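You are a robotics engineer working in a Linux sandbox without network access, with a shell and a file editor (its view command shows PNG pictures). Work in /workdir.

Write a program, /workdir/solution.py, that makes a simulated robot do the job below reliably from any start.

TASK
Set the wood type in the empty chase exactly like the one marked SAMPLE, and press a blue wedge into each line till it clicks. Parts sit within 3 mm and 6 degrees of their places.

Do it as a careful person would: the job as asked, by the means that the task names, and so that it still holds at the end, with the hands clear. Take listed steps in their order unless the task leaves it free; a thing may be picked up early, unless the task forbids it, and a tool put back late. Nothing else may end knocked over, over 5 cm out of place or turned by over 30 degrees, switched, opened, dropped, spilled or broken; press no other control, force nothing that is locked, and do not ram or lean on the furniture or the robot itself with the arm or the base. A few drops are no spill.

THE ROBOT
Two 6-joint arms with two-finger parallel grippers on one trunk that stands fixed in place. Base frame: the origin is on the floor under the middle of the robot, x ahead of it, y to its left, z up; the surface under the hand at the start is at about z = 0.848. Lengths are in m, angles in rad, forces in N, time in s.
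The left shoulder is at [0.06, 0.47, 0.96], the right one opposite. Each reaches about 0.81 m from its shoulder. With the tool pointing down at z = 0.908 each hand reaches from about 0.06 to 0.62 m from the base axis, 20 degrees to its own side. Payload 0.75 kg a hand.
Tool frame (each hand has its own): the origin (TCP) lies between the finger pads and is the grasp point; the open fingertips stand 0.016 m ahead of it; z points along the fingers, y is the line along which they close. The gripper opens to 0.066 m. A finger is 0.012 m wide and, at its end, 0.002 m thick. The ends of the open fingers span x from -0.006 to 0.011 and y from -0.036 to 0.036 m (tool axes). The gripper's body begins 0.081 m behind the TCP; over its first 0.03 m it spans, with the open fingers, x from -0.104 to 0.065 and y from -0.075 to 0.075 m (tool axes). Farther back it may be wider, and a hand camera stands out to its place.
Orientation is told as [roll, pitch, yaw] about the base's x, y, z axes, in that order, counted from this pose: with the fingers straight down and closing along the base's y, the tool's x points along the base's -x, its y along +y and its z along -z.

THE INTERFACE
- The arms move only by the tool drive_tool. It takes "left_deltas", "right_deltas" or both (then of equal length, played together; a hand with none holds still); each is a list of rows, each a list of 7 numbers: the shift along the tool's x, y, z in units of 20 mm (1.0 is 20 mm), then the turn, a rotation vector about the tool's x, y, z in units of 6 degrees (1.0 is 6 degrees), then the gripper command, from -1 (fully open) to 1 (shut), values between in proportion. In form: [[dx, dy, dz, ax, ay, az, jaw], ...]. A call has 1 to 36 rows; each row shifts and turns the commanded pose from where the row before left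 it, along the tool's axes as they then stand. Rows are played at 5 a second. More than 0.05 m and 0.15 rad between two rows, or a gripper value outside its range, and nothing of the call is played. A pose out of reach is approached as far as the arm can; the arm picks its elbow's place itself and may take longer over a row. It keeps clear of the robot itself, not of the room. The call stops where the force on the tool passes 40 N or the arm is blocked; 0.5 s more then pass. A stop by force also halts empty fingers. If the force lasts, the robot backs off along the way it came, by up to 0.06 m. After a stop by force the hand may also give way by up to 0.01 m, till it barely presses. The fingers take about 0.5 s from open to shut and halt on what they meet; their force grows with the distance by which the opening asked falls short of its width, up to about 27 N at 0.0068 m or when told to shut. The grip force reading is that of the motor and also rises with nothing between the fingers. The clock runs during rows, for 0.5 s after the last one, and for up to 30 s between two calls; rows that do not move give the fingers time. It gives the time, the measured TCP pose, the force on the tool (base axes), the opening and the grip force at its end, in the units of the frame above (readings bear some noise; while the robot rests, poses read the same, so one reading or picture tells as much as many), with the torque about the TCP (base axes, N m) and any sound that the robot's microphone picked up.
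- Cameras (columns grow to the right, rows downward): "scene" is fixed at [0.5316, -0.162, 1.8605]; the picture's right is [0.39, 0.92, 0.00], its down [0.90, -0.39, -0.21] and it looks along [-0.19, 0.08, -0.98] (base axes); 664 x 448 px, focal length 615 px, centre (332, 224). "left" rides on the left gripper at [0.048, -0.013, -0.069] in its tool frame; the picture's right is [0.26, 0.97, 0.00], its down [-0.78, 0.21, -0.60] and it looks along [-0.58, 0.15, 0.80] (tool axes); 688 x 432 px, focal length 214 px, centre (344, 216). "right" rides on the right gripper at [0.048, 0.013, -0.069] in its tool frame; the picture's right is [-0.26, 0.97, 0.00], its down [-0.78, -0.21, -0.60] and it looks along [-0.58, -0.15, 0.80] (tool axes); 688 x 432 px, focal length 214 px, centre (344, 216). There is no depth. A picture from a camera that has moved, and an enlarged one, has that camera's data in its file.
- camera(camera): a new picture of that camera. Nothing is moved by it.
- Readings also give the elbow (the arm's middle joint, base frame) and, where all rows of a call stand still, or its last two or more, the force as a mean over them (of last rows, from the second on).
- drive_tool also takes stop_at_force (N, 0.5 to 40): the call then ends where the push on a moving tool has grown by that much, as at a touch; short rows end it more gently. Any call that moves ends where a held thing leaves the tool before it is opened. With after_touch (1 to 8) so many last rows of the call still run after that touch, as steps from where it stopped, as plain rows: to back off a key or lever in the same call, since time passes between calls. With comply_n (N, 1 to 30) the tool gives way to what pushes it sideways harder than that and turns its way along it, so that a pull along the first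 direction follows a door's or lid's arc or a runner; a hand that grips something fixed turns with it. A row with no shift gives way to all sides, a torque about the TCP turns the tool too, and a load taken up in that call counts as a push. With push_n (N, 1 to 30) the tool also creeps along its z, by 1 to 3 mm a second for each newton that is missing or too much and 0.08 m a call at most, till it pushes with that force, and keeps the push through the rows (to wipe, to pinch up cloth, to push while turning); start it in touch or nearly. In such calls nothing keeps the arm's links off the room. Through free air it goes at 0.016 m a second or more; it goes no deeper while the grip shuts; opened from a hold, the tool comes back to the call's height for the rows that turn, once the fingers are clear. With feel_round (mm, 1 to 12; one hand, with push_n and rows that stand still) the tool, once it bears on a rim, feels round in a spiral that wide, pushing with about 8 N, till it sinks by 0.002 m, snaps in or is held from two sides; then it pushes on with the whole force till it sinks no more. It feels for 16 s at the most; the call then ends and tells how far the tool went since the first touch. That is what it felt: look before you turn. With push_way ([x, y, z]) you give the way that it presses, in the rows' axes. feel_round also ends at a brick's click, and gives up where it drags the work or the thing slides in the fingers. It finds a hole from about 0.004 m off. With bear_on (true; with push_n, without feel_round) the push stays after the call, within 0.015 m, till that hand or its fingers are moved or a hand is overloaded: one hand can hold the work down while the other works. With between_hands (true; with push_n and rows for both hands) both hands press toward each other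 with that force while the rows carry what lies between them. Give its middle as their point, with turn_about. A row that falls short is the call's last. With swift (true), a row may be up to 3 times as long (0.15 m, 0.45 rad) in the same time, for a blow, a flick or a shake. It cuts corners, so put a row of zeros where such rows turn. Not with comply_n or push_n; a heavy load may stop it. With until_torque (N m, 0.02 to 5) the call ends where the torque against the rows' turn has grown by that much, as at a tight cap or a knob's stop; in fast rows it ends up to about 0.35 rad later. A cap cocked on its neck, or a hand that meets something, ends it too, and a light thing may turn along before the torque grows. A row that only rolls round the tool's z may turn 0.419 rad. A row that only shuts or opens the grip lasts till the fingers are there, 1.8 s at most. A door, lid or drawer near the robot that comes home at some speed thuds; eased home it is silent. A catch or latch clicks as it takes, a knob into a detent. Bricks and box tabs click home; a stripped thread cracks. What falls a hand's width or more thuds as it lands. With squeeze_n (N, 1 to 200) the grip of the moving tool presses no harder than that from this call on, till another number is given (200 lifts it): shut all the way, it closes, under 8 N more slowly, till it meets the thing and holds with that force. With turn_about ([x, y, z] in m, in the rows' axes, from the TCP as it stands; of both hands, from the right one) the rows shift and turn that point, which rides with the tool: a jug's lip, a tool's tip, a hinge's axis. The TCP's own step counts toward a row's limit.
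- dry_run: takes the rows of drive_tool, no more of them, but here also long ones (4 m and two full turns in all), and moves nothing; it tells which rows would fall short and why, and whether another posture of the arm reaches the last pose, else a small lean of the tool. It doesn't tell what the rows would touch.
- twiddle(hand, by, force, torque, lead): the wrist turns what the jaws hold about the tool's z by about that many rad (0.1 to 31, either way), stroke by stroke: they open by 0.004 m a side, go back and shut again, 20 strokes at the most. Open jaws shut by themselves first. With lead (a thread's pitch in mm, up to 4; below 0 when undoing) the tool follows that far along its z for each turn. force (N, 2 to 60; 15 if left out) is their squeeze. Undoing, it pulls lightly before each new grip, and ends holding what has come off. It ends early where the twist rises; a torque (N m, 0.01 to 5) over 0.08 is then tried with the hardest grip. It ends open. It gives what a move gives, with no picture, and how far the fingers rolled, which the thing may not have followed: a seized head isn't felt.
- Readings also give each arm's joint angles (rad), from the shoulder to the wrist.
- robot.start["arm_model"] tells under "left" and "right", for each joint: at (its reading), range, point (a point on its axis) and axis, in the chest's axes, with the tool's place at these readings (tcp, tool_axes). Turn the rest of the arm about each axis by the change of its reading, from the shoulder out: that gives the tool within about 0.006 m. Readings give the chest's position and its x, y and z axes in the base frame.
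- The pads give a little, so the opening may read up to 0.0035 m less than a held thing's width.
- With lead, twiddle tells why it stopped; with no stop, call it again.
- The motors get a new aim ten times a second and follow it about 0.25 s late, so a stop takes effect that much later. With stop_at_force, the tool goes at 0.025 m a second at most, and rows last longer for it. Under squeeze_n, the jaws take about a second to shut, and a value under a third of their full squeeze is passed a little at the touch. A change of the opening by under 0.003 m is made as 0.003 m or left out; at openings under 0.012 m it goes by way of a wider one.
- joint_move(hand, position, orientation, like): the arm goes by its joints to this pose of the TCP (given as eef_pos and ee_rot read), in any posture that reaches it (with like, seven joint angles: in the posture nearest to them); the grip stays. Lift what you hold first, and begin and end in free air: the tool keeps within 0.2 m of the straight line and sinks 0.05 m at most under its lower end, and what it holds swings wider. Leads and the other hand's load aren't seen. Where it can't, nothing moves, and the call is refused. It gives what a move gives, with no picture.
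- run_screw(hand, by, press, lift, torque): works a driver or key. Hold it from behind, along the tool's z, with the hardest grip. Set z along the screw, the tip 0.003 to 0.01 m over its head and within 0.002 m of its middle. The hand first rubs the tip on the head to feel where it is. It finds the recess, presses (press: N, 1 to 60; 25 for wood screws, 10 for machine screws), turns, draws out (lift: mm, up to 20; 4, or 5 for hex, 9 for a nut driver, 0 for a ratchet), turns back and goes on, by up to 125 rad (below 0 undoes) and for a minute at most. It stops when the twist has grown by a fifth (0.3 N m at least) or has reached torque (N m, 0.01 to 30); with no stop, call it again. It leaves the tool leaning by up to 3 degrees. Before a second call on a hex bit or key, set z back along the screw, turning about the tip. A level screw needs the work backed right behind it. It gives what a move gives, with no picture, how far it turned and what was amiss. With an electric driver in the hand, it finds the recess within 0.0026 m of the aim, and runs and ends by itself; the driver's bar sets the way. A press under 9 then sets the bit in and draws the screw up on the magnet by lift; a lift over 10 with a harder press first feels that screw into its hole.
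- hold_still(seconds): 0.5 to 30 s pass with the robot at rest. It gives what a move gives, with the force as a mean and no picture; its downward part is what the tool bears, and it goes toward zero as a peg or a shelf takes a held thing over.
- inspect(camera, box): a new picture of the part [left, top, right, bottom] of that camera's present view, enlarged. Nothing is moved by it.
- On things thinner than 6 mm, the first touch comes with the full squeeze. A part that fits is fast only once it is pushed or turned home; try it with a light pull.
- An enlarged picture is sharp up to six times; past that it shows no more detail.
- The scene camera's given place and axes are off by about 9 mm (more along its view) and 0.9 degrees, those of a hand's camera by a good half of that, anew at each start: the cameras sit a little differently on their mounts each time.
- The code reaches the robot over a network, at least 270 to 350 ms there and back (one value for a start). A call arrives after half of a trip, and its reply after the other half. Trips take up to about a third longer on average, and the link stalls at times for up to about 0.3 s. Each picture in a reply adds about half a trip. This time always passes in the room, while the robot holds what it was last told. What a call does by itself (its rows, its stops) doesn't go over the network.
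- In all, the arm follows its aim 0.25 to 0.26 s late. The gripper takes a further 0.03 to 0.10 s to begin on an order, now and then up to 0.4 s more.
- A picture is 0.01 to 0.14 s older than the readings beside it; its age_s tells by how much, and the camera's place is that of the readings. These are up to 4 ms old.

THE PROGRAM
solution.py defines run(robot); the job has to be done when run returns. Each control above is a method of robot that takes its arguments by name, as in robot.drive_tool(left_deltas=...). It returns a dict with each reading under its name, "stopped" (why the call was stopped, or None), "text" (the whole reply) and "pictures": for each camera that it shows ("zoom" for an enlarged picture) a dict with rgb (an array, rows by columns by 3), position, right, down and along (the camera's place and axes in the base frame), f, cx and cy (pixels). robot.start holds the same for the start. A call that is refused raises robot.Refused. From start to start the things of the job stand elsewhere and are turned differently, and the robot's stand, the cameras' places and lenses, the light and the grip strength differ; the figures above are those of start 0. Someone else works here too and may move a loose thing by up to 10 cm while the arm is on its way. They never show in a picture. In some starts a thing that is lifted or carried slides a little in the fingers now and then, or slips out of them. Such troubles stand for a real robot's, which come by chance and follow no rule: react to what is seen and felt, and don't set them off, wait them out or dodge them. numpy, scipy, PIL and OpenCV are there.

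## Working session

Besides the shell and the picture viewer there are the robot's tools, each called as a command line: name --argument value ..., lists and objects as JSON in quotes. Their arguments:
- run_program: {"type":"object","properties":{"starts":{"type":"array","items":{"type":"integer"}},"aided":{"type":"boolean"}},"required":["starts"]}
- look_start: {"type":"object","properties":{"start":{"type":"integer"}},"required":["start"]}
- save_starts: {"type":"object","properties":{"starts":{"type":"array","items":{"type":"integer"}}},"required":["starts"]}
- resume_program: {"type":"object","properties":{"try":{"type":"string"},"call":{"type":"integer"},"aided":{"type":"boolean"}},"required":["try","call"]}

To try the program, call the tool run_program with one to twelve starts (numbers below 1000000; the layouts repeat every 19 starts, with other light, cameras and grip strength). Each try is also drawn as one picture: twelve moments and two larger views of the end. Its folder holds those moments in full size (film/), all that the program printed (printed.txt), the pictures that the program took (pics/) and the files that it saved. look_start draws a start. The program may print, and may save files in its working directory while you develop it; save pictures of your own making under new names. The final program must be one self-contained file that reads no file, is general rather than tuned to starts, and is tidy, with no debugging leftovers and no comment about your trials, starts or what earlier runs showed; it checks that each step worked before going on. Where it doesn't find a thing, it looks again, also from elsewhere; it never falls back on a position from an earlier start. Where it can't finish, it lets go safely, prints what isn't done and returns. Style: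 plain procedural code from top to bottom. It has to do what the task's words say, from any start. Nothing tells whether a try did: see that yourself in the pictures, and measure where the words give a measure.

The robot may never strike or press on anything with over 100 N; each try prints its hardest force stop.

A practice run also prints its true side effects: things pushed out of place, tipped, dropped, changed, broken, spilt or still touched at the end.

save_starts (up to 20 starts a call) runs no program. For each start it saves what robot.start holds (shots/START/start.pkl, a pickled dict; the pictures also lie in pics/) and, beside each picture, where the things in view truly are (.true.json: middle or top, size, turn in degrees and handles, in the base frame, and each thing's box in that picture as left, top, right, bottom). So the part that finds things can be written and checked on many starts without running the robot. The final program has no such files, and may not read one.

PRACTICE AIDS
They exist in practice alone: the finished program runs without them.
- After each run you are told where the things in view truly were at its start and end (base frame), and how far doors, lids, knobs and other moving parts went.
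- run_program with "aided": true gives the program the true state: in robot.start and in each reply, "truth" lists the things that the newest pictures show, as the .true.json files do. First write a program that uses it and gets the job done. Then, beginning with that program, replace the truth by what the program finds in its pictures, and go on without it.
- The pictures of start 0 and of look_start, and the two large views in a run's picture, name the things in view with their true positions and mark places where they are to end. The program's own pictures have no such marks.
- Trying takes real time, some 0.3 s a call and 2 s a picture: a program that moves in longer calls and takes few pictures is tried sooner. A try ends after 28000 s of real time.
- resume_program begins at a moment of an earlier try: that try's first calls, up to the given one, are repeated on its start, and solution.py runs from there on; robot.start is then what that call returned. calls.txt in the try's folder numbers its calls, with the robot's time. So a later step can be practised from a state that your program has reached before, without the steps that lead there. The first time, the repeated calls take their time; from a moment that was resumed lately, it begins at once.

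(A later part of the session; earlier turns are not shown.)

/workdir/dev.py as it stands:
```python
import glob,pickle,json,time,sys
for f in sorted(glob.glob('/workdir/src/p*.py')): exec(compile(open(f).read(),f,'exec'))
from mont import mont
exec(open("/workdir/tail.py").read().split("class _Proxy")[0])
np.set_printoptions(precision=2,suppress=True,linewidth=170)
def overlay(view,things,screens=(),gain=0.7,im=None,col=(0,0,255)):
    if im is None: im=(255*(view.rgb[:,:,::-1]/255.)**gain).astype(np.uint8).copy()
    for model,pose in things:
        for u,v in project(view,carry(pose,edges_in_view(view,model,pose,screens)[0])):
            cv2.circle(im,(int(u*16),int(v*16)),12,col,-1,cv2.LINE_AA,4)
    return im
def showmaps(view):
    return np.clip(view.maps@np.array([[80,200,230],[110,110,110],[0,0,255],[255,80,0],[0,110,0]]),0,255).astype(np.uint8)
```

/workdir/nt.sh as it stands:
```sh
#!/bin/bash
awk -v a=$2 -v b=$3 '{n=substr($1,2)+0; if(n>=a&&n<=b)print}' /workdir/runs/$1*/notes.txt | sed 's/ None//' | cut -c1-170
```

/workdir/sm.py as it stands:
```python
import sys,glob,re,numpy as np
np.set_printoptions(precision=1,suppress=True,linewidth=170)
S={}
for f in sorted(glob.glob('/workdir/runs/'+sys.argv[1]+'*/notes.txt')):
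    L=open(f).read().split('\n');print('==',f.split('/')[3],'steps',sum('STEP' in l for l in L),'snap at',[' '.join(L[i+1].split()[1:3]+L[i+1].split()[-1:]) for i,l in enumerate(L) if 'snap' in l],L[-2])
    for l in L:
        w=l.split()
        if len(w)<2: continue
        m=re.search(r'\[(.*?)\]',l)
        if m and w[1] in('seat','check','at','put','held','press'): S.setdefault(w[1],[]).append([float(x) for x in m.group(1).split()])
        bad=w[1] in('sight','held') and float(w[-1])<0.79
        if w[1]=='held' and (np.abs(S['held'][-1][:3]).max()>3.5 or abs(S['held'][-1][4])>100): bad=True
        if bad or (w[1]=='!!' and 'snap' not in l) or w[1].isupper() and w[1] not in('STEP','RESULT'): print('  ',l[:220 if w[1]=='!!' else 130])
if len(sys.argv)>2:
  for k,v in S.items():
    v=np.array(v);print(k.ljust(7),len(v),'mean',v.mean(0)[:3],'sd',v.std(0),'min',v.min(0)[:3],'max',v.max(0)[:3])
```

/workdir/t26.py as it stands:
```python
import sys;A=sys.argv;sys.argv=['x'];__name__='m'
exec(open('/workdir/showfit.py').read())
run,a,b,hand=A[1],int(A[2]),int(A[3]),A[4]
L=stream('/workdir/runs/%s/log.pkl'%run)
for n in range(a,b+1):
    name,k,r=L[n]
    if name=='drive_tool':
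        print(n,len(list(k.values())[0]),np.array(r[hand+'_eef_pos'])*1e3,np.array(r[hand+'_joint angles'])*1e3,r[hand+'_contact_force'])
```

run_program --starts '[101,102,103,104,105,106,107,108,109,110,111,112]'

```text
start 101: the program ran to its end; ended at 1169 s after 712 calls; force stops 0; side effects: none; picture: runs/025_start101/film.png
truly, at the start (base frame, m): empty type chase middle [0.355, -0.112, 0.856], turned -95.0 degrees; letter c block middle [0.472, 0.171, 0.864], turned -91.0 degrees; letter r block middle [0.36, 0.172, 0.864], turned -91.0 degrees; letter a block middle [0.473, 0.279, 0.864], turned -91.0 degrees; letter f block middle [0.416, 0.172, 0.864], turned -91.0 degrees; letter t block middle [0.361, 0.28, 0.864], turned -91.0 degrees; diamond ornament block middle [0.416, 0.118, 0.864], turned -91.0 degrees; letter f block middle [0.304, 0.119, 0.864], turned -91.0 degrees; letter a block middle [0.473, 0.225, 0.864], turned -91.0 degrees; letter i block middle [0.359, 0.064, 0.864], turned -91.0 degrees; letter r block middle [0.417, 0.28, 0.864], turned -91.0 degrees; diamond ornament block middle [0.361, 0.226, 0.864], turned -91.0 degrees; letter t block middle [0.415, 0.064, 0.864], turned -91.0 degrees; letter o block middle [0.471, 0.063, 0.864], turned -91.0 degrees; letter d block middle [0.303, 0.065, 0.864], turned -91.0 degrees; letter a block middle [0.305, 0.227, 0.864], turned -91.0 degrees
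truly, at the end (base frame, m): empty type chase middle [0.357, -0.114, 0.856], turned -94.0 degrees; letter c block middle [0.404, -0.18, 0.865], turned -94.0 degrees; letter r block middle [0.406, -0.152, 0.865], turned -94.0 degrees; letter a block middle [0.306, -0.092, 0.865], turned -94.0 degrees; letter f block middle [0.354, -0.159, 0.865], turned -94.0 degrees; letter t block middle [0.3, -0.174, 0.865], turned -94.0 degrees; diamond ornament block middle [0.361, -0.065, 0.865], turned -94.0 degrees; letter f block middle [0.411, -0.095, 0.865], turned -94.0 degrees; letter a block middle [0.356, -0.132, 0.865], turned -94.0 degrees; letter i block middle [0.358, -0.11, 0.865], turned -94.0 degrees; letter r block middle [0.359, -0.089, 0.865], turned -94.0 degrees; diamond ornament block middle [0.352, -0.18, 0.865], turned -94.0 degrees; letter t block middle [0.413, -0.072, 0.865], turned -94.0 degrees; letter o block middle [0.303, -0.148, 0.865], turned -94.0 degrees; letter d block middle [0.305, -0.121, 0.865], turned -94.0 degrees; letter a block middle [0.408, -0.122, 0.865], turned -94.0 degrees
Setback: a thing is not where it was last seen
Line 1 is set and locked.
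Line 2 is set and locked.
Line 3 is set and locked.

start 102: the program ran to its end; ended at 1322 s after 783 calls; force stops 0; side effects: none; picture: runs/025_start102/film.png
truly, at the start (base frame, m): empty type chase middle [0.401, -0.188, 0.864], turned -93.0 degrees; letter c block middle [0.505, 0.115, 0.872], turned -88.0 degrees; letter r block middle [0.393, 0.112, 0.872], turned -88.0 degrees; letter a block middle [0.501, 0.223, 0.872], turned -88.0 degrees; letter f block middle [0.449, 0.113, 0.872], turned -88.0 degrees; letter t block middle [0.389, 0.22, 0.872], turned -88.0 degrees; diamond ornament block middle [0.45, 0.059, 0.872], turned -88.0 degrees; letter f block middle [0.338, 0.056, 0.872], turned -88.0 degrees; letter a block middle [0.503, 0.169, 0.872], turned -88.0 degrees; letter i block middle [0.396, 0.004, 0.872], turned -88.0 degrees; letter r block middle [0.445, 0.221, 0.872], turned -88.0 degrees; diamond ornament block middle [0.391, 0.166, 0.872], turned -88.0 degrees; letter t block middle [0.452, 0.005, 0.872], turned -88.0 degrees; letter o block middle [0.508, 0.007, 0.872], turned -88.0 degrees; letter d block middle [0.34, 0.002, 0.872], turned -88.0 degrees; letter a block middle [0.335, 0.164, 0.872], turned -88.0 degrees
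truly, at the end (base frame, m): empty type chase middle [0.4, -0.188, 0.864], turned -93.0 degrees; letter c block middle [0.448, -0.254, 0.873], turned -93.0 degrees; letter r block middle [0.449, -0.226, 0.873], turned -93.0 degrees; letter a block middle [0.399, -0.206, 0.873], turned -93.0 degrees; letter f block middle [0.397, -0.233, 0.873], turned -93.0 degrees; letter t block middle [0.344, -0.249, 0.873], turned -93.0 degrees; diamond ornament block middle [0.403, -0.14, 0.873], turned -94.0 degrees; letter f block middle [0.453, -0.169, 0.873], turned -94.0 degrees; letter a block middle [0.349, -0.167, 0.873], turned -94.0 degrees; letter i block middle [0.4, -0.185, 0.873], turned -93.0 degrees; letter r block middle [0.401, -0.164, 0.873], turned -94.0 degrees; diamond ornament block middle [0.396, -0.254, 0.873], turned -93.0 degrees; letter t block middle [0.454, -0.145, 0.873], turned -94.0 degrees; letter o block middle [0.346, -0.223, 0.873], turned -93.0 degrees; letter d block middle [0.348, -0.196, 0.873], turned -93.0 degrees; letter a block middle [0.451, -0.196, 0.873], turned -93.0 degrees
Setback: a thing is not where it was last seen
Line 1 is set and locked.
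Line 2 is set and locked.
Line 3 is set and locked.

start 103: the program ran to its end; ended at 1325 s after 780 calls; force stops 0; side effects: none; picture: runs/025_start103/film.png
truly, at the start (base frame, m): empty type chase middle [0.47, -0.186, 0.851], turned -95.0 degrees; letter c block middle [0.51, 0.094, 0.859], turned -83.0 degrees; letter r block middle [0.399, 0.081, 0.859], turned -83.0 degrees; letter a block middle [0.497, 0.201, 0.859], turned -83.0 degrees; letter f block middle [0.455, 0.087, 0.859], turned -83.0 degrees; letter t block middle [0.386, 0.188, 0.859], turned -83.0 degrees; diamond ornament block middle [0.461, 0.034, 0.859], turned -83.0 degrees; letter f block middle [0.35, 0.02, 0.859], turned -83.0 degrees; letter a block middle [0.504, 0.147, 0.859], turned -83.0 degrees; letter i block middle [0.412, -0.027, 0.859], turned -83.0 degrees; letter r block middle [0.442, 0.194, 0.859], turned -83.0 degrees; diamond ornament block middle [0.392, 0.134, 0.859], turned -83.0 degrees; letter t block middle [0.467, -0.02, 0.859], turned -83.0 degrees; letter o block middle [0.523, -0.013, 0.859], turned -83.0 degrees; letter d block middle [0.356, -0.033, 0.859], turned -83.0 degrees; letter a block middle [0.337, 0.127, 0.859], turned -83.0 degrees
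truly, at the end (base frame, m): empty type chase middle [0.468, -0.187, 0.851], turned -95.0 degrees; letter c block middle [0.514, -0.253, 0.86], turned -95.0 degrees; letter r block middle [0.517, -0.226, 0.86], turned -95.0 degrees; letter a block middle [0.466, -0.205, 0.86], turned -95.0 degrees; letter f block middle [0.464, -0.232, 0.86], turned -95.0 degrees; letter t block middle [0.41, -0.245, 0.86], turned -95.0 degrees; diamond ornament block middle [0.462, -0.253, 0.86], turned -95.0 degrees; letter f block middle [0.521, -0.169, 0.86], turned -95.0 degrees; letter a block middle [0.418, -0.164, 0.86], turned -95.0 degrees; letter i block middle [0.468, -0.183, 0.86], turned -95.0 degrees; letter r block middle [0.47, -0.162, 0.86], turned -95.0 degrees; diamond ornament block middle [0.472, -0.138, 0.86], turned -96.0 degrees; letter t block middle [0.524, -0.145, 0.86], turned -95.0 degrees; letter o block middle [0.412, -0.22, 0.86], turned -95.0 degrees; letter d block middle [0.415, -0.193, 0.86], turned -95.0 degrees; letter a block middle [0.519, -0.196, 0.86], turned -95.0 degrees
Setback: a thing is not where it was last seen
Line 1 is set and locked.
Line 2 is set and locked.
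Line 3 is set and locked.

start 104: the program ran to its end; ended at 1645 s after 917 calls; force stops 0; side effects: none; picture: runs/025_start104/film.png
truly, at the start (base frame, m): empty type chase middle [0.455, -0.119, 0.857], turned -103.0 degrees; letter c block middle [0.553, 0.174, 0.865], turned -93.0 degrees; letter r block middle [0.442, 0.18, 0.865], turned -93.0 degrees; letter a block middle [0.559, 0.282, 0.865], turned -93.0 degrees; letter f block middle [0.498, 0.177, 0.865], turned -93.0 degrees; letter t block middle [0.447, 0.288, 0.865], turned -93.0 degrees; diamond ornament block middle [0.495, 0.123, 0.865], turned -93.0 degrees; letter f block middle [0.383, 0.129, 0.865], turned -93.0 degrees; letter a block middle [0.556, 0.228, 0.865], turned -93.0 degrees; letter i block middle [0.436, 0.072, 0.865], turned -93.0 degrees; letter r block middle [0.503, 0.285, 0.865], turned -93.0 degrees; diamond ornament block middle [0.444, 0.234, 0.865], turned -93.0 degrees; letter t block middle [0.492, 0.069, 0.865], turned -93.0 degrees; letter o block middle [0.548, 0.066, 0.865], turned -93.0 degrees; letter d block middle [0.38, 0.075, 0.865], turned -93.0 degrees; letter a block middle [0.388, 0.237, 0.865], turned -93.0 degrees
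truly, at the end (base frame, m): empty type chase middle [0.454, -0.119, 0.857], turned -104.0 degrees; letter c block middle [0.49, -0.192, 0.866], turned -104.0 degrees; letter r block middle [0.496, -0.164, 0.866], turned -104.0 degrees; letter a block middle [0.408, -0.089, 0.866], turned -104.0 degrees; letter f block middle [0.443, -0.163, 0.866], turned -104.0 degrees; letter t block middle [0.516, -0.086, 0.866], turned -104.0 degrees; diamond ornament block middle [0.466, -0.071, 0.866], turned -104.0 degrees; letter f block middle [0.51, -0.109, 0.866], turned -104.0 degrees; letter a block middle [0.45, -0.137, 0.866], turned -104.0 degrees; letter i block middle [0.455, -0.115, 0.866], turned -104.0 degrees; letter r block middle [0.46, -0.095, 0.866], turned -104.0 degrees; diamond ornament block middle [0.438, -0.183, 0.866], turned -104.0 degrees; letter t block middle [0.389, -0.169, 0.866], turned -104.0 degrees; letter o block middle [0.395, -0.143, 0.866], turned -104.0 degrees; letter d block middle [0.401, -0.117, 0.866], turned -104.0 degrees; letter a block middle [0.504, -0.135, 0.866], turned -104.0 degrees
Setback: a thing is not where it was last seen
Line 1 is set and locked.
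Line 2 is set and locked.
Line 3 is set and locked.

start 105: the program ran to its end; ended at 1175 s after 710 calls; force stops 0; side effects: none; picture: runs/025_start105/film.png
truly, at the start (base frame, m): empty type chase middle [0.384, -0.182, 0.849], turned -90.0 degrees; letter c block middle [0.48, 0.117, 0.857], turned -89.0 degrees; letter r block middle [0.368, 0.115, 0.857], turned -89.0 degrees; letter a block middle [0.477, 0.225, 0.857], turned -89.0 degrees; letter f block middle [0.424, 0.116, 0.857], turned -89.0 degrees; letter t block middle [0.365, 0.222, 0.857], turned -89.0 degrees; diamond ornament block middle [0.425, 0.062, 0.857], turned -89.0 degrees; letter f block middle [0.313, 0.059, 0.857], turned -89.0 degrees; letter a block middle [0.478, 0.171, 0.857], turned -89.0 degrees; letter i block middle [0.37, 0.007, 0.857], turned -89.0 degrees; letter r block middle [0.421, 0.224, 0.857], turned -89.0 degrees; diamond ornament block middle [0.366, 0.168, 0.857], turned -89.0 degrees; letter t block middle [0.426, 0.008, 0.857], turned -89.0 degrees; letter o block middle [0.482, 0.009, 0.857], turned -89.0 degrees; letter d block middle [0.314, 0.005, 0.857], turned -89.0 degrees; letter a block middle [0.31, 0.167, 0.857], turned -89.0 degrees
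truly, at the end (base frame, m): empty type chase middle [0.382, -0.182, 0.849], turned -90.0 degrees; letter c block middle [0.434, -0.245, 0.858], turned -90.0 degrees; letter r block middle [0.434, -0.217, 0.858], turned -90.0 degrees; letter a block middle [0.434, -0.187, 0.858], turned -90.0 degrees; letter f block middle [0.382, -0.227, 0.858], turned -90.0 degrees; letter t block middle [0.33, -0.246, 0.858], turned -90.0 degrees; diamond ornament block middle [0.382, -0.248, 0.858], turned -90.0 degrees; letter f block middle [0.434, -0.16, 0.858], turned -90.0 degrees; letter a block middle [0.382, -0.2, 0.858], turned -90.0 degrees; letter i block middle [0.382, -0.178, 0.858], turned -90.0 degrees; letter r block middle [0.382, -0.157, 0.858], turned -90.0 degrees; diamond ornament block middle [0.382, -0.133, 0.858], turned -90.0 degrees; letter t block middle [0.434, -0.136, 0.858], turned -90.0 degrees; letter o block middle [0.33, -0.22, 0.858], turned -90.0 degrees; letter d block middle [0.33, -0.193, 0.858], turned -90.0 degrees; letter a block middle [0.33, -0.164, 0.858], turned -90.0 degrees
Line 1 is set and locked.
Line 2 is set and locked.
Line 3 is set and locked.

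start 106: the program ran to its end; ended at 1318 s after 777 calls; force stops 0; side effects: none; picture: runs/025_start106/film.png
truly, at the start (base frame, m): empty type chase middle [0.478, -0.219, 0.854], turned -80.0 degrees; letter c block middle [0.512, 0.102, 0.861], turned -83.0 degrees; letter r block middle [0.401, 0.089, 0.861], turned -83.0 degrees; letter a block middle [0.499, 0.21, 0.861], turned -83.0 degrees; letter f block middle [0.457, 0.096, 0.861], turned -83.0 degrees; letter t block middle [0.388, 0.196, 0.861], turned -83.0 degrees; diamond ornament block middle [0.463, 0.042, 0.861], turned -83.0 degrees; letter f block middle [0.352, 0.029, 0.861], turned -83.0 degrees; letter a block middle [0.506, 0.156, 0.861], turned -83.0 degrees; letter i block middle [0.414, -0.018, 0.861], turned -83.0 degrees; letter r block middle [0.444, 0.203, 0.861], turned -83.0 degrees; diamond ornament block middle [0.395, 0.143, 0.861], turned -83.0 degrees; letter t block middle [0.47, -0.012, 0.861], turned -83.0 degrees; letter o block middle [0.525, -0.005, 0.861], turned -83.0 degrees; letter d block middle [0.358, -0.025, 0.861], turned -83.0 degrees; letter a block middle [0.339, 0.136, 0.861], turned -83.0 degrees
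truly, at the end (base frame, m): empty type chase middle [0.475, -0.221, 0.854], turned -80.0 degrees; letter c block middle [0.537, -0.272, 0.862], turned -79.0 degrees; letter r block middle [0.532, -0.245, 0.862], turned -79.0 degrees; letter a block middle [0.478, -0.239, 0.862], turned -80.0 degrees; letter f block middle [0.483, -0.265, 0.862], turned -80.0 degrees; letter t block middle [0.435, -0.293, 0.862], turned -79.0 degrees; diamond ornament block middle [0.466, -0.173, 0.862], turned -80.0 degrees; letter f block middle [0.522, -0.189, 0.862], turned -79.0 degrees; letter a block middle [0.42, -0.213, 0.862], turned -79.0 degrees; letter i block middle [0.474, -0.217, 0.862], turned -80.0 degrees; letter r block middle [0.471, -0.196, 0.862], turned -80.0 degrees; diamond ornament block middle [0.487, -0.286, 0.862], turned -80.0 degrees; letter t block middle [0.518, -0.166, 0.862], turned -80.0 degrees; letter o block middle [0.43, -0.267, 0.862], turned -79.0 degrees; letter d block middle [0.426, -0.241, 0.862], turned -79.0 degrees; letter a block middle [0.527, -0.215, 0.862], turned -79.0 degrees
Setback: a thing is not where it was last seen
Line 1 is set and locked.
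Line 2 is set and locked.
Line 3 is set and locked.

start 107: the program ran to its end; ended at 1502 s after 856 calls; force stops 0; side effects: none; picture: runs/025_start107/film.png
truly, at the start (base frame, m): empty type chase middle [0.426, -0.096, 0.85], turned -99.0 degrees; letter c block middle [0.536, 0.171, 0.857], turned -94.0 degrees; letter r block middle [0.424, 0.178, 0.857], turned -94.0 degrees; letter a block middle [0.543, 0.279, 0.857], turned -94.0 degrees; letter f block middle [0.48, 0.175, 0.857], turned -94.0 degrees; letter t block middle [0.431, 0.286, 0.857], turned -94.0 degrees; diamond ornament block middle [0.477, 0.121, 0.857], turned -94.0 degrees; letter f block middle [0.365, 0.128, 0.857], turned -94.0 degrees; letter a block middle [0.539, 0.225, 0.857], turned -94.0 degrees; letter i block middle [0.417, 0.07, 0.857], turned -94.0 degrees; letter r block middle [0.487, 0.282, 0.857], turned -94.0 degrees; diamond ornament block middle [0.428, 0.232, 0.857], turned -94.0 degrees; letter t block middle [0.473, 0.067, 0.857], turned -94.0 degrees; letter o block middle [0.529, 0.063, 0.857], turned -94.0 degrees; letter d block middle [0.361, 0.074, 0.857], turned -94.0 degrees; letter a block middle [0.372, 0.236, 0.857], turned -94.0 degrees
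truly, at the end (base frame, m): empty type chase middle [0.428, -0.1, 0.85], turned -100.0 degrees; letter c block middle [0.469, -0.17, 0.858], turned -100.0 degrees; letter r block middle [0.432, -0.075, 0.858], turned -100.0 degrees; letter a block middle [0.479, -0.112, 0.858], turned -100.0 degrees; letter f block middle [0.421, -0.144, 0.858], turned -100.0 degrees; letter t block middle [0.487, -0.063, 0.858], turned -100.0 degrees; diamond ornament block middle [0.436, -0.052, 0.858], turned -100.0 degrees; letter f block middle [0.483, -0.086, 0.858], turned -100.0 degrees; letter a block middle [0.425, -0.118, 0.858], turned -100.0 degrees; letter i block middle [0.429, -0.096, 0.858], turned -100.0 degrees; letter r block middle [0.474, -0.142, 0.858], turned -100.0 degrees; diamond ornament block middle [0.417, -0.165, 0.858], turned -100.0 degrees; letter t block middle [0.366, -0.154, 0.858], turned -100.0 degrees; letter o block middle [0.371, -0.128, 0.858], turned -100.0 degrees; letter d block middle [0.375, -0.102, 0.858], turned -100.0 degrees; letter a block middle [0.38, -0.074, 0.858], turned -100.0 degrees
Line 1 is set and locked.
Line 2 is set and locked.
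Line 3 is set and locked.

start 108: the program ran to its end; ended at 1138 s after 656 calls; force stops 0; side effects: none; picture: runs/025_start108/film.png
truly, at the start (base frame, m): empty type chase middle [0.386, -0.207, 0.868], turned -102.0 degrees; letter c block middle [0.47, 0.066, 0.875], turned -94.0 degrees; letter r block middle [0.358, 0.075, 0.875], turned -94.0 degrees; letter a block middle [0.478, 0.174, 0.875], turned -94.0 degrees; letter f block middle [0.414, 0.07, 0.875], turned -94.0 degrees; letter t block middle [0.366, 0.182, 0.875], turned -94.0 degrees; diamond ornament block middle [0.41, 0.017, 0.875], turned -94.0 degrees; letter f block middle [0.298, 0.025, 0.875], turned -94.0 degrees; letter a block middle [0.474, 0.12, 0.875], turned -94.0 degrees; letter i block middle [0.35, -0.033, 0.875], turned -94.0 degrees; letter r block middle [0.422, 0.178, 0.875], turned -94.0 degrees; diamond ornament block middle [0.362, 0.128, 0.875], turned -94.0 degrees; letter t block middle [0.406, -0.037, 0.875], turned -94.0 degrees; letter o block middle [0.461, -0.042, 0.875], turned -94.0 degrees; letter d block middle [0.294, -0.029, 0.875], turned -94.0 degrees; letter a block middle [0.306, 0.133, 0.875], turned -94.0 degrees
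truly, at the end (base frame, m): empty type chase middle [0.385, -0.206, 0.868], turned -103.0 degrees; letter c block middle [0.422, -0.278, 0.876], turned -103.0 degrees; letter r block middle [0.428, -0.251, 0.876], turned -103.0 degrees; letter a block middle [0.338, -0.178, 0.876], turned -103.0 degrees; letter f block middle [0.375, -0.251, 0.876], turned -103.0 degrees; letter t block middle [0.32, -0.257, 0.876], turned -103.0 degrees; diamond ornament block middle [0.371, -0.271, 0.876], turned -103.0 degrees; letter f block middle [0.441, -0.195, 0.876], turned -103.0 degrees; letter a block middle [0.381, -0.224, 0.876], turned -103.0 degrees; letter i block middle [0.386, -0.203, 0.876], turned -103.0 degrees; letter r block middle [0.391, -0.182, 0.876], turned -103.0 degrees; diamond ornament block middle [0.396, -0.159, 0.876], turned -103.0 degrees; letter t block middle [0.446, -0.173, 0.876], turned -103.0 degrees; letter o block middle [0.327, -0.232, 0.876], turned -103.0 degrees; letter d block middle [0.332, -0.206, 0.876], turned -103.0 degrees; letter a block middle [0.435, -0.222, 0.876], turned -103.0 degrees
Setback: a thing is not where it was last seen
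Line 1 is set and locked.
Line 2 is set and locked.
Line 3 is set and locked.

start 109: the program ran to its end; ended at 1341 s after 801 calls; force stops 0; side effects: none; picture: runs/025_start109/film.png
truly, at the start (base frame, m): empty type chase middle [0.428, -0.195, 0.858], turned -95.0 degrees; letter c block middle [0.504, 0.091, 0.865], turned -85.0 degrees; letter r block middle [0.392, 0.081, 0.865], turned -85.0 degrees; letter a block middle [0.494, 0.199, 0.865], turned -85.0 degrees; letter f block middle [0.448, 0.086, 0.865], turned -85.0 degrees; letter t block middle [0.382, 0.188, 0.865], turned -85.0 degrees; diamond ornament block middle [0.453, 0.032, 0.865], turned -85.0 degrees; letter f block middle [0.342, 0.022, 0.865], turned -85.0 degrees; letter a block middle [0.499, 0.145, 0.865], turned -85.0 degrees; letter i block middle [0.402, -0.027, 0.865], turned -85.0 degrees; letter r block middle [0.438, 0.194, 0.865], turned -85.0 degrees; diamond ornament block middle [0.387, 0.135, 0.865], turned -85.0 degrees; letter t block middle [0.458, -0.021, 0.865], turned -85.0 degrees; letter o block middle [0.514, -0.016, 0.865], turned -85.0 degrees; letter d block middle [0.347, -0.032, 0.865], turned -85.0 degrees; letter a block middle [0.332, 0.129, 0.865], turned -85.0 degrees
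truly, at the end (base frame, m): empty type chase middle [0.428, -0.194, 0.858], turned -96.0 degrees; letter c block middle [0.474, -0.261, 0.866], turned -96.0 degrees; letter r block middle [0.476, -0.233, 0.866], turned -96.0 degrees; letter a block middle [0.426, -0.212, 0.866], turned -96.0 degrees; letter f block middle [0.423, -0.239, 0.866], turned -96.0 degrees; letter t block middle [0.37, -0.253, 0.866], turned -96.0 degrees; diamond ornament block middle [0.422, -0.26, 0.866], turned -96.0 degrees; letter f block middle [0.481, -0.177, 0.866], turned -96.0 degrees; letter a block middle [0.378, -0.172, 0.866], turned -96.0 degrees; letter i block middle [0.428, -0.19, 0.866], turned -96.0 degrees; letter r block middle [0.43, -0.17, 0.866], turned -96.0 degrees; diamond ornament block middle [0.432, -0.146, 0.866], turned -96.0 degrees; letter t block middle [0.484, -0.153, 0.866], turned -95.0 degrees; letter o block middle [0.373, -0.227, 0.866], turned -96.0 degrees; letter d block middle [0.375, -0.2, 0.866], turned -96.0 degrees; letter a block middle [0.479, -0.203, 0.866], turned -96.0 degrees
Line 1 is set and locked.
Line 2 is set and locked.
Line 3 is set and locked.

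start 110: the program ran to its end; ended at 1280 s after 769 calls; force stops 0; side effects: none; picture: runs/025_start110/film.png
truly, at the start (base frame, m): empty type chase middle [0.389, -0.164, 0.853], turned -85.0 degrees; letter c block middle [0.503, 0.164, 0.861], turned -87.0 degrees; letter r block middle [0.392, 0.158, 0.861], turned -87.0 degrees; letter a block middle [0.498, 0.271, 0.861], turned -87.0 degrees; letter f block middle [0.447, 0.161, 0.861], turned -87.0 degrees; letter t block middle [0.386, 0.266, 0.861], turned -87.0 degrees; diamond ornament block middle [0.45, 0.107, 0.861], turned -87.0 degrees; letter f block middle [0.338, 0.101, 0.861], turned -87.0 degrees; letter a block middle [0.501, 0.218, 0.861], turned -87.0 degrees; letter i block middle [0.397, 0.05, 0.861], turned -87.0 degrees; letter r block middle [0.442, 0.269, 0.861], turned -87.0 degrees; diamond ornament block middle [0.389, 0.212, 0.861], turned -87.0 degrees; letter t block middle [0.453, 0.053, 0.861], turned -87.0 degrees; letter o block middle [0.509, 0.056, 0.861], turned -87.0 degrees; letter d block middle [0.341, 0.047, 0.861], turned -87.0 degrees; letter a block middle [0.333, 0.209, 0.861], turned -87.0 degrees
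truly, at the end (base frame, m): empty type chase middle [0.388, -0.164, 0.853], turned -85.0 degrees; letter c block middle [0.446, -0.221, 0.862], turned -85.0 degrees; letter r block middle [0.386, -0.139, 0.862], turned -85.0 degrees; letter a block middle [0.39, -0.182, 0.862], turned -85.0 degrees; letter f block middle [0.393, -0.209, 0.862], turned -85.0 degrees; letter t block middle [0.342, -0.232, 0.862], turned -85.0 degrees; diamond ornament block middle [0.384, -0.115, 0.862], turned -85.0 degrees; letter f block middle [0.438, -0.137, 0.862], turned -85.0 degrees; letter a block middle [0.335, -0.151, 0.862], turned -85.0 degrees; letter i block middle [0.388, -0.16, 0.862], turned -85.0 degrees; letter r block middle [0.443, -0.193, 0.862], turned -85.0 degrees; diamond ornament block middle [0.394, -0.23, 0.862], turned -85.0 degrees; letter t block middle [0.436, -0.113, 0.862], turned -85.0 degrees; letter o block middle [0.34, -0.206, 0.862], turned -85.0 degrees; letter d block middle [0.338, -0.18, 0.862], turned -85.0 degrees; letter a block middle [0.44, -0.163, 0.862], turned -85.0 degrees
Setback: a thing is not where it was last seen
Line 1 is set and locked.
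Line 2 is set and locked.
Line 3 is set and locked.

start 111: the program ran to its end; ended at 1450 s after 877 calls; force stops 1, the hardest at 40 N; side effects: none; picture: runs/025_start111/film.png
truly, at the start (base frame, m): empty type chase middle [0.46, -0.143, 0.862], turned -87.0 degrees; letter c block middle [0.56, 0.137, 0.869], turned -87.0 degrees; letter r block middle [0.448, 0.13, 0.869], turned -87.0 degrees; letter a block middle [0.554, 0.245, 0.869], turned -87.0 degrees; letter f block middle [0.504, 0.134, 0.869], turned -87.0 degrees; letter t block middle [0.442, 0.238, 0.869], turned -87.0 degrees; diamond ornament block middle [0.507, 0.08, 0.869], turned -87.0 degrees; letter f block middle [0.396, 0.073, 0.869], turned -87.0 degrees; letter a block middle [0.557, 0.191, 0.869], turned -87.0 degrees; letter i block middle [0.455, 0.022, 0.869], turned -87.0 degrees; letter r block middle [0.498, 0.241, 0.869], turned -87.0 degrees; diamond ornament block middle [0.445, 0.184, 0.869], turned -87.0 degrees; letter t block middle [0.511, 0.026, 0.869], turned -87.0 degrees; letter o block middle [0.566, 0.029, 0.869], turned -87.0 degrees; letter d block middle [0.399, 0.019, 0.869], turned -87.0 degrees; letter a block middle [0.389, 0.181, 0.869], turned -87.0 degrees
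truly, at the end (base frame, m): empty type chase middle [0.46, -0.143, 0.862], turned -87.0 degrees; letter c block middle [0.515, -0.203, 0.87], turned -87.0 degrees; letter r block middle [0.459, -0.118, 0.87], turned -87.0 degrees; letter a block middle [0.461, -0.161, 0.87], turned -87.0 degrees; letter f block middle [0.462, -0.188, 0.87], turned -87.0 degrees; letter t block middle [0.51, -0.094, 0.87], turned -87.0 degrees; diamond ornament block middle [0.458, -0.093, 0.87], turned -87.0 degrees; letter f block middle [0.51, -0.118, 0.87], turned -87.0 degrees; letter a block middle [0.407, -0.128, 0.87], turned -87.0 degrees; letter i block middle [0.46, -0.139, 0.87], turned -87.0 degrees; letter r block middle [0.513, -0.175, 0.87], turned -87.0 degrees; diamond ornament block middle [0.463, -0.209, 0.87], turned -87.0 degrees; letter t block middle [0.411, -0.209, 0.87], turned -87.0 degrees; letter o block middle [0.41, -0.183, 0.87], turned -87.0 degrees; letter d block middle [0.408, -0.156, 0.87], turned -87.0 degrees; letter a block middle [0.512, -0.145, 0.87], turned -87.0 degrees
Setback: stopped in row 2 (right hand): the force on the tool passed its limit at 40 N (the readings are from after the stop); the commanded pose is now the measured one
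Line 1 is set and locked.
Line 2 is set and locked.
Line 3 is set and locked.

start 112: the program ran to its end; ended at 1063 s after 664 calls; force stops 0; side effects: none; picture: runs/025_start112/film.png
truly, at the start (base frame, m): empty type chase middle [0.418, -0.202, 0.865], turned -88.0 degrees; letter c block middle [0.478, 0.088, 0.873], turned -89.0 degrees; letter r block middle [0.366, 0.086, 0.873], turned -89.0 degrees; letter a block middle [0.476, 0.196, 0.873], turned -89.0 degrees; letter f block middle [0.422, 0.087, 0.873], turned -89.0 degrees; letter t block middle [0.364, 0.194, 0.873], turned -89.0 degrees; diamond ornament block middle [0.423, 0.033, 0.873], turned -89.0 degrees; letter f block middle [0.311, 0.031, 0.873], turned -89.0 degrees; letter a block middle [0.477, 0.142, 0.873], turned -89.0 degrees; letter i block middle [0.368, -0.022, 0.873], turned -89.0 degrees; letter r block middle [0.42, 0.195, 0.873], turned -89.0 degrees; diamond ornament block middle [0.365, 0.14, 0.873], turned -89.0 degrees; letter t block middle [0.424, -0.021, 0.873], turned -89.0 degrees; letter o block middle [0.48, -0.02, 0.873], turned -89.0 degrees; letter d block middle [0.312, -0.023, 0.873], turned -89.0 degrees; letter a block middle [0.309, 0.139, 0.873], turned -89.0 degrees
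truly, at the end (base frame, m): empty type chase middle [0.417, -0.202, 0.865], turned -88.0 degrees; letter c block middle [0.471, -0.263, 0.874], turned -88.0 degrees; letter r block middle [0.471, -0.235, 0.874], turned -88.0 degrees; letter a block middle [0.418, -0.22, 0.874], turned -88.0 degrees; letter f block middle [0.419, -0.247, 0.874], turned -88.0 degrees; letter t block middle [0.368, -0.268, 0.874], turned -88.0 degrees; diamond ornament block middle [0.42, -0.268, 0.874], turned -88.0 degrees; letter f block middle [0.468, -0.178, 0.874], turned -88.0 degrees; letter a block middle [0.365, -0.186, 0.874], turned -88.0 degrees; letter i block middle [0.418, -0.198, 0.874], turned -88.0 degrees; letter r block middle [0.416, -0.177, 0.874], turned -88.0 degrees; diamond ornament block middle [0.416, -0.153, 0.874], turned -88.0 degrees; letter t block middle [0.468, -0.154, 0.874], turned -89.0 degrees; letter o block middle [0.367, -0.242, 0.874], turned -88.0 degrees; letter d block middle [0.365, -0.215, 0.874], turned -88.0 degrees; letter a block middle [0.469, -0.205, 0.874], turned -88.0 degrees
Line 1 is set and locked.
Line 2 is set and locked.
Line 3 is set and locked.
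```

```bash
cd /workdir && python3 sm.py 025 | cut -c1-200; n=$(grep SETBACK runs/025_start111/notes.txt | head -1 | cut -d' ' -f1 | tr -d '#'); ./nt.sh 025_start111 $((n-18)) $((n+30)) | grep -v check | cut -c1-200; python3 t26.py 025_start111 $((n-8)) $((n+1)) right
```

```text
== 025_start101 steps 29 snap at ['press 2 11.50)', 'press 6 13.40)', 'press 8 17.90)'] #712 cpu 90.96
   #283 held left 23.20 [-0.6 0.5 -1.5 -2.0 115.1 4.4] 0.91
   #339 sight right 30.94 blur 2.14 [0.0 0.0 0.0 0.0 0.0 0.0] 0.19
   #339 SETBACK a thing is not where it was last seen
   #711 DONE
== 025_start102 steps 31 snap at ['press 2 14.30)', 'press 10 24.20)', 'press 2 17.50)'] #783 cpu 94.81
   #114 sight right 29.11 blur 2.36 [0.0 0.0 0.0 0.0 0.0 0.0] 0.23
   #114 SETBACK a thing is not where it was last seen
   #367 held right 13.85 [-4.0 -0.4 5.8 -1.2 48.7 2.6] 0.96
   #782 DONE
== 025_start103 steps 31 snap at ['press 6 12.10)', 'press 8 18.90)', 'press 6 16.70)'] #780 cpu 95.94
   #398 sight right 19.58 blur 2.10 [0.0 0.0 0.0 0.0 0.0 0.0] 0.26
   #398 SETBACK a thing is not where it was last seen
   #779 DONE
== 025_start104 steps 38 snap at ['press 4 9.20)', 'press 10 21.90)', 'press 10 18.90)'] #917 cpu 111.61
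   #757 sight right 16.00 blur 2.12 [0.0 0.0 0.0 0.0 0.0 0.0] 0.28
   #757 SETBACK a thing is not where it was last seen
   #916 DONE
== 025_start105 steps 28 snap at ['press 8 17.40)', 'press 2 12.40)', 'press 4 12.00)'] #710 cpu 94.60
   #709 DONE
== 025_start106 steps 31 snap at ['press 4 15.70)', 'press 4 18.70)', 'press 6 20.40)'] #777 cpu 101.71
   #168 held right 23.11 [-1.3 -0.4 4.5 -0.5 4.4 1.3] 0.94
   #449 sight right 24.31 blur 2.18 [0.0 0.0 0.0 0.0 0.0 0.0] 0.24
   #449 SETBACK a thing is not where it was last seen
   #776 DONE
== 025_start107 steps 33 snap at ['press 8 17.40)', 'press 12 26.10)', 'press 8 18.40)'] #856 cpu 98.79
   #100 held right 27.11 [0.1 -0.3 3.9 0.2 9.4 1.4] 0.89
   #635 held right 26.92 [1.9 0.0 -1.3 -0.1 17.4 2.3] 0.78
   #855 DONE
== 025_start108 steps 26 snap at ['press 2 11.30)', 'press 8 22.40)', 'press 4 12.40)'] #656 cpu 87.32
   #246 sight right 31.17 blur 2.17 [0.0 0.0 0.0 0.0 0.0 0.0] 0.22
   #246 SETBACK a thing is not where it was last seen
   #655 DONE
== 025_start109 steps 32 snap at ['press 2 8.30)', 'press 4 11.70)', 'press 2 10.20)'] #801 cpu 109.08
   #232 held left 23.70 [-3.6 0.3 0.9 -0.5 64.5 -4.6] 0.87
   #652 held left 16.00 [1.5 0.3 -4.4 0.6 -36.9 -7.1] 0.88
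   #800 DONE
== 025_start110 steps 32 snap at ['press 8 16.00)', 'press 2 16.00)', 'press 10 21.90)'] #769 cpu 100.51
   #442 sight right 19.10 blur 2.11 [0.0 0.0 0.0 0.0 0.0 0.0] 0.27
   #442 SETBACK a thing is not where it was last seen
   #702 held right 16.00 [-0.4 0.1 -1.4 -0.2 -118.7 -0.3] 0.99
   #768 DONE
== 025_start111 steps 34 snap at ['press 6 16.60)', 'press 8 17.10)', 'SETBACK stopped (t'] #877 cpu 103.22
   #872 SETBACK stopped in row 2 (right hand): the force on the tool passed its limit at 40 N (t
   #876 DONE
== 025_start112 steps 26 snap at ['press 2 8.40)', 'press 4 23.00)', 'press 8 24.10)'] #664 cpu 86.67
   #287 held right 13.82 [-3.1 -0.1 3.9 -0.8 47.1 3.9] 0.96
   #663 DONE
#854 chase [446.3 -137.9 847.8] -87.40 0.98
#855 survey 0 missing 0
#857 sight right 179.10 blur 2.09 [0.0 -0.5 0.4 -9.3 -0.1 -2.8] 1.00
#862 press 0 [0.2 -0.4 0.3] (2.50 1.20 6.10)
#863 press 2 [-0.9 -0.4 0.3] (-2.50 -2.20 6.70)
#864 press 4 [-0.6 -0.6 -0.1] (10.30 7.10 15.70)
#865 press 6 [-0.8 -1.5 -0.7] (-6.20 -6.60 11.30)
#866 press 8 [-0.7 -1.7 -0.8] (-4.70 -5.90 15.10)
#867 press 10 [-0.6 -1.8 -1.0] (-3.80 -5.80 17.50)
#868 press 12 [-0.5 -1.9 -1.1] (3.90 -0.60 23.70)
#869 press 14 [-0.5 -1.9 -1.2] (3.10 1.30 25.00)
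#870 press 16 [-0.5 -2.2 -1.2] (-2.60 -4.90 25.00)
#871 press 18 [-0.2 -2.0 -1.4] (6.60 3.30 33.00)
#872 !! stopped in row 2 (right hand): the force on the tool passed its limit at 40 N (the readings are from after the stop); the commanded pose is now the measured one (
#872 SETBACK stopped in row 2 (right hand): the force on the tool passed its limit at 40 N (t
#875 chase [446.3 -138.0 847.8] -87.40 0.98
#876 survey 0 missing 0
#876 DONE
#877 cpu 103.22
864 2 [403.1 -77.7 901.8] [ 763.  499.    0. 1424.  281. 1019. 2154.] [10.3, 7.1, 15.7]
865 2 [403.  -78.5 901.2] [ 761.  499.    0. 1424.  281. 1025. 2152.] [-6.2, -6.6, 11.3]
866 2 [403.1 -78.7 901.1] [ 759.  501.    0. 1424.  281. 1025. 2152.] [-4.7, -5.9, 15.1]
867 2 [403.2 -78.8 900.9] [ 759.  501.    0. 1424.  279. 1025. 2152.] [-3.8, -5.8, 17.5]
868 2 [403.3 -78.9 900.8] [ 759.  501.    0. 1424.  278. 1025. 2152.] [3.9, -0.6, 23.7]
869 2 [403.3 -78.9 900.7] [ 759.  501.    0. 1424.  279. 1025. 2152.] [3.1, 1.3, 25.0]
870 2 [403.3 -79.2 900.7] [ 759.  501.    0. 1424.  278. 1025. 2152.] [-2.6, -4.9, 25.0]
871 2 [403.6 -79.  900.5] [ 759.  501.    0. 1424.  279. 1023. 2152.] [6.6, 3.3, 33.0]
872 2 [403.2 -78.3 901.6] [ 761.  499.    0. 1426.  279. 1021. 2154.] [0.7, -0.2, 1.0]
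873 12 [ 127.7 -225.6 1037.2] [1269. -368.    0. 2021.   42. 1452. 2180.] [3.4, 9.5, 2.2]
```

```bash
cd /workdir && grep -E "press|!!" runs/025_start111/notes.txt | cut -c1-330 | grep -vE "^#8[67][0-9] press"; ./nt.sh 025_start111 828 853 | grep -v check | cut -c1-200; grep -E "press|!!" runs/025_start107/notes.txt | cut -c1-100; python3 showfit.py 025_start111 854 857 875 877
```

```text
#764 press 0 [0.6 0.1 0.3] (14.20 7.80 12.70)
#765 press 2 [0.7 -0.0 0.1] (1.90 -1.80 9.70)
#766 press 4 [0.2 -0.4 0.1] (-12.90 -10.30 7.30)
#767 !! None (heard: snap)
#767 press 6 [0.2 -0.5 -1.0] (12.30 7.30 16.60)
#801 press 0 [0.3 -0.6 1.1] (-2.40 -3.30 4.80)
#802 press 2 [0.8 -0.2 0.6] (6.20 4.10 13.40)
#803 press 4 [0.6 -0.4 0.4] (3.60 2.10 13.70)
#804 press 6 [0.3 -0.6 -0.1] (10.20 7.00 20.00)
#805 !! None (heard: snap)
#805 press 8 [0.3 -0.5 -0.9] (5.00 3.30 17.10)
#872 !! stopped in row 2 (right hand): the force on the tool passed its limit at 40 N (the readings are from after the stop); the commanded pose is now the measured one (heard: snap stopped in row 2 (right hand): the force on the tool passed its limit at 40 N (the readings are from after the stop); the commanded pose is now the 
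#830 chase [446.4 -137.9 847.8] -87.42 0.98
#832 identify 16.00 [383.2 22.7 851.8] -87.00 [-0.0 0.0 1.0] [99.8 99.8] True True
#832 survey 1 missing 0
#832 STEP right 16.00 [383.2 22.7] [391.4 -73.7] cost 0.00 tilt [15.0 15.0] True [-0.0 0.0 1.0] [-0.0 0.0 1.0]
#834 sight right 16.00 blur 2.13 [-0.4 -0.3 -1.2 2.4 14.9 3.2] 1.00
#837 at grasp [0.2 1.0 -1.6 -3.2 0.4 -1.7]
#838 shut 28.80 30.00 33.20
#840 held right 16.00 [0.2 0.1 -0.2 0.8 3.6 -0.3] 1.00
#842 sight right 179.10 blur 2.12 [-0.7 -0.5 0.8 -10.3 1.5 -4.0] 1.00
#843 held right 16.00 [0.0 0.1 -0.0 0.9 -1.1 -0.9] 0.99
#848 seat [-0.2 0.7 4.0 4.7 5.1 1.7] (-8.80 -8.70 -0.20)
#849 seat [-0.5 0.2 1.4 4.5 7.3 1.9] (1.50 1.60 5.10)
#745 press 0 [1.9 1.0 1.4] (6.80 5.40 9.00)
#746 press 2 [1.7 0.7 1.6] (15.10 12.20 2.70)
#747 press 4 [1.3 0.5 1.4] (6.00 4.00 13.30)
#748 press 6 [1.1 0.4 1.2] (8.90 6.60 17.50)
#749 !! None (heard: snap)
#749 press 8 [0.7 -0.3 0.2] (5.50 2.90 17.40)
#807 press 0 [1.9 0.5 0.9] (5.10 5.00 8.80)
#808 press 2 [1.8 0.4 0.7] (6.50 7.30 12.10)
#809 press 4 [1.4 -0.3 0.6] (-1.10 -2.50 12.30)
#810 press 6 [0.7 -0.9 0.5] (0.30 -1.50 16.00)
#811 press 8 [0.8 -1.3 -0.0] (-8.40 -10.30 16.10)
#812 press 10 [0.9 -1.4 -0.3] (-10.30 -10.90 18.30)
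#813 !! None (heard: snap)
#813 press 12 [1.4 0.3 -0.6] (5.90 5.10 26.10)
#846 press 0 [0.7 1.3 1.4] (2.60 3.30 9.70)
#847 press 2 [0.9 0.8 1.3] (-5.00 -5.60 8.40)
#848 press 4 [0.9 0.6 1.2] (-1.80 -2.40 11.80)
#849 press 6 [1.8 1.3 0.6] (0.20 0.10 16.70)
#850 !! None (heard: snap)
#850 press 8 [0.6 1.1 -0.1] (1.30 3.90 18.40)
```

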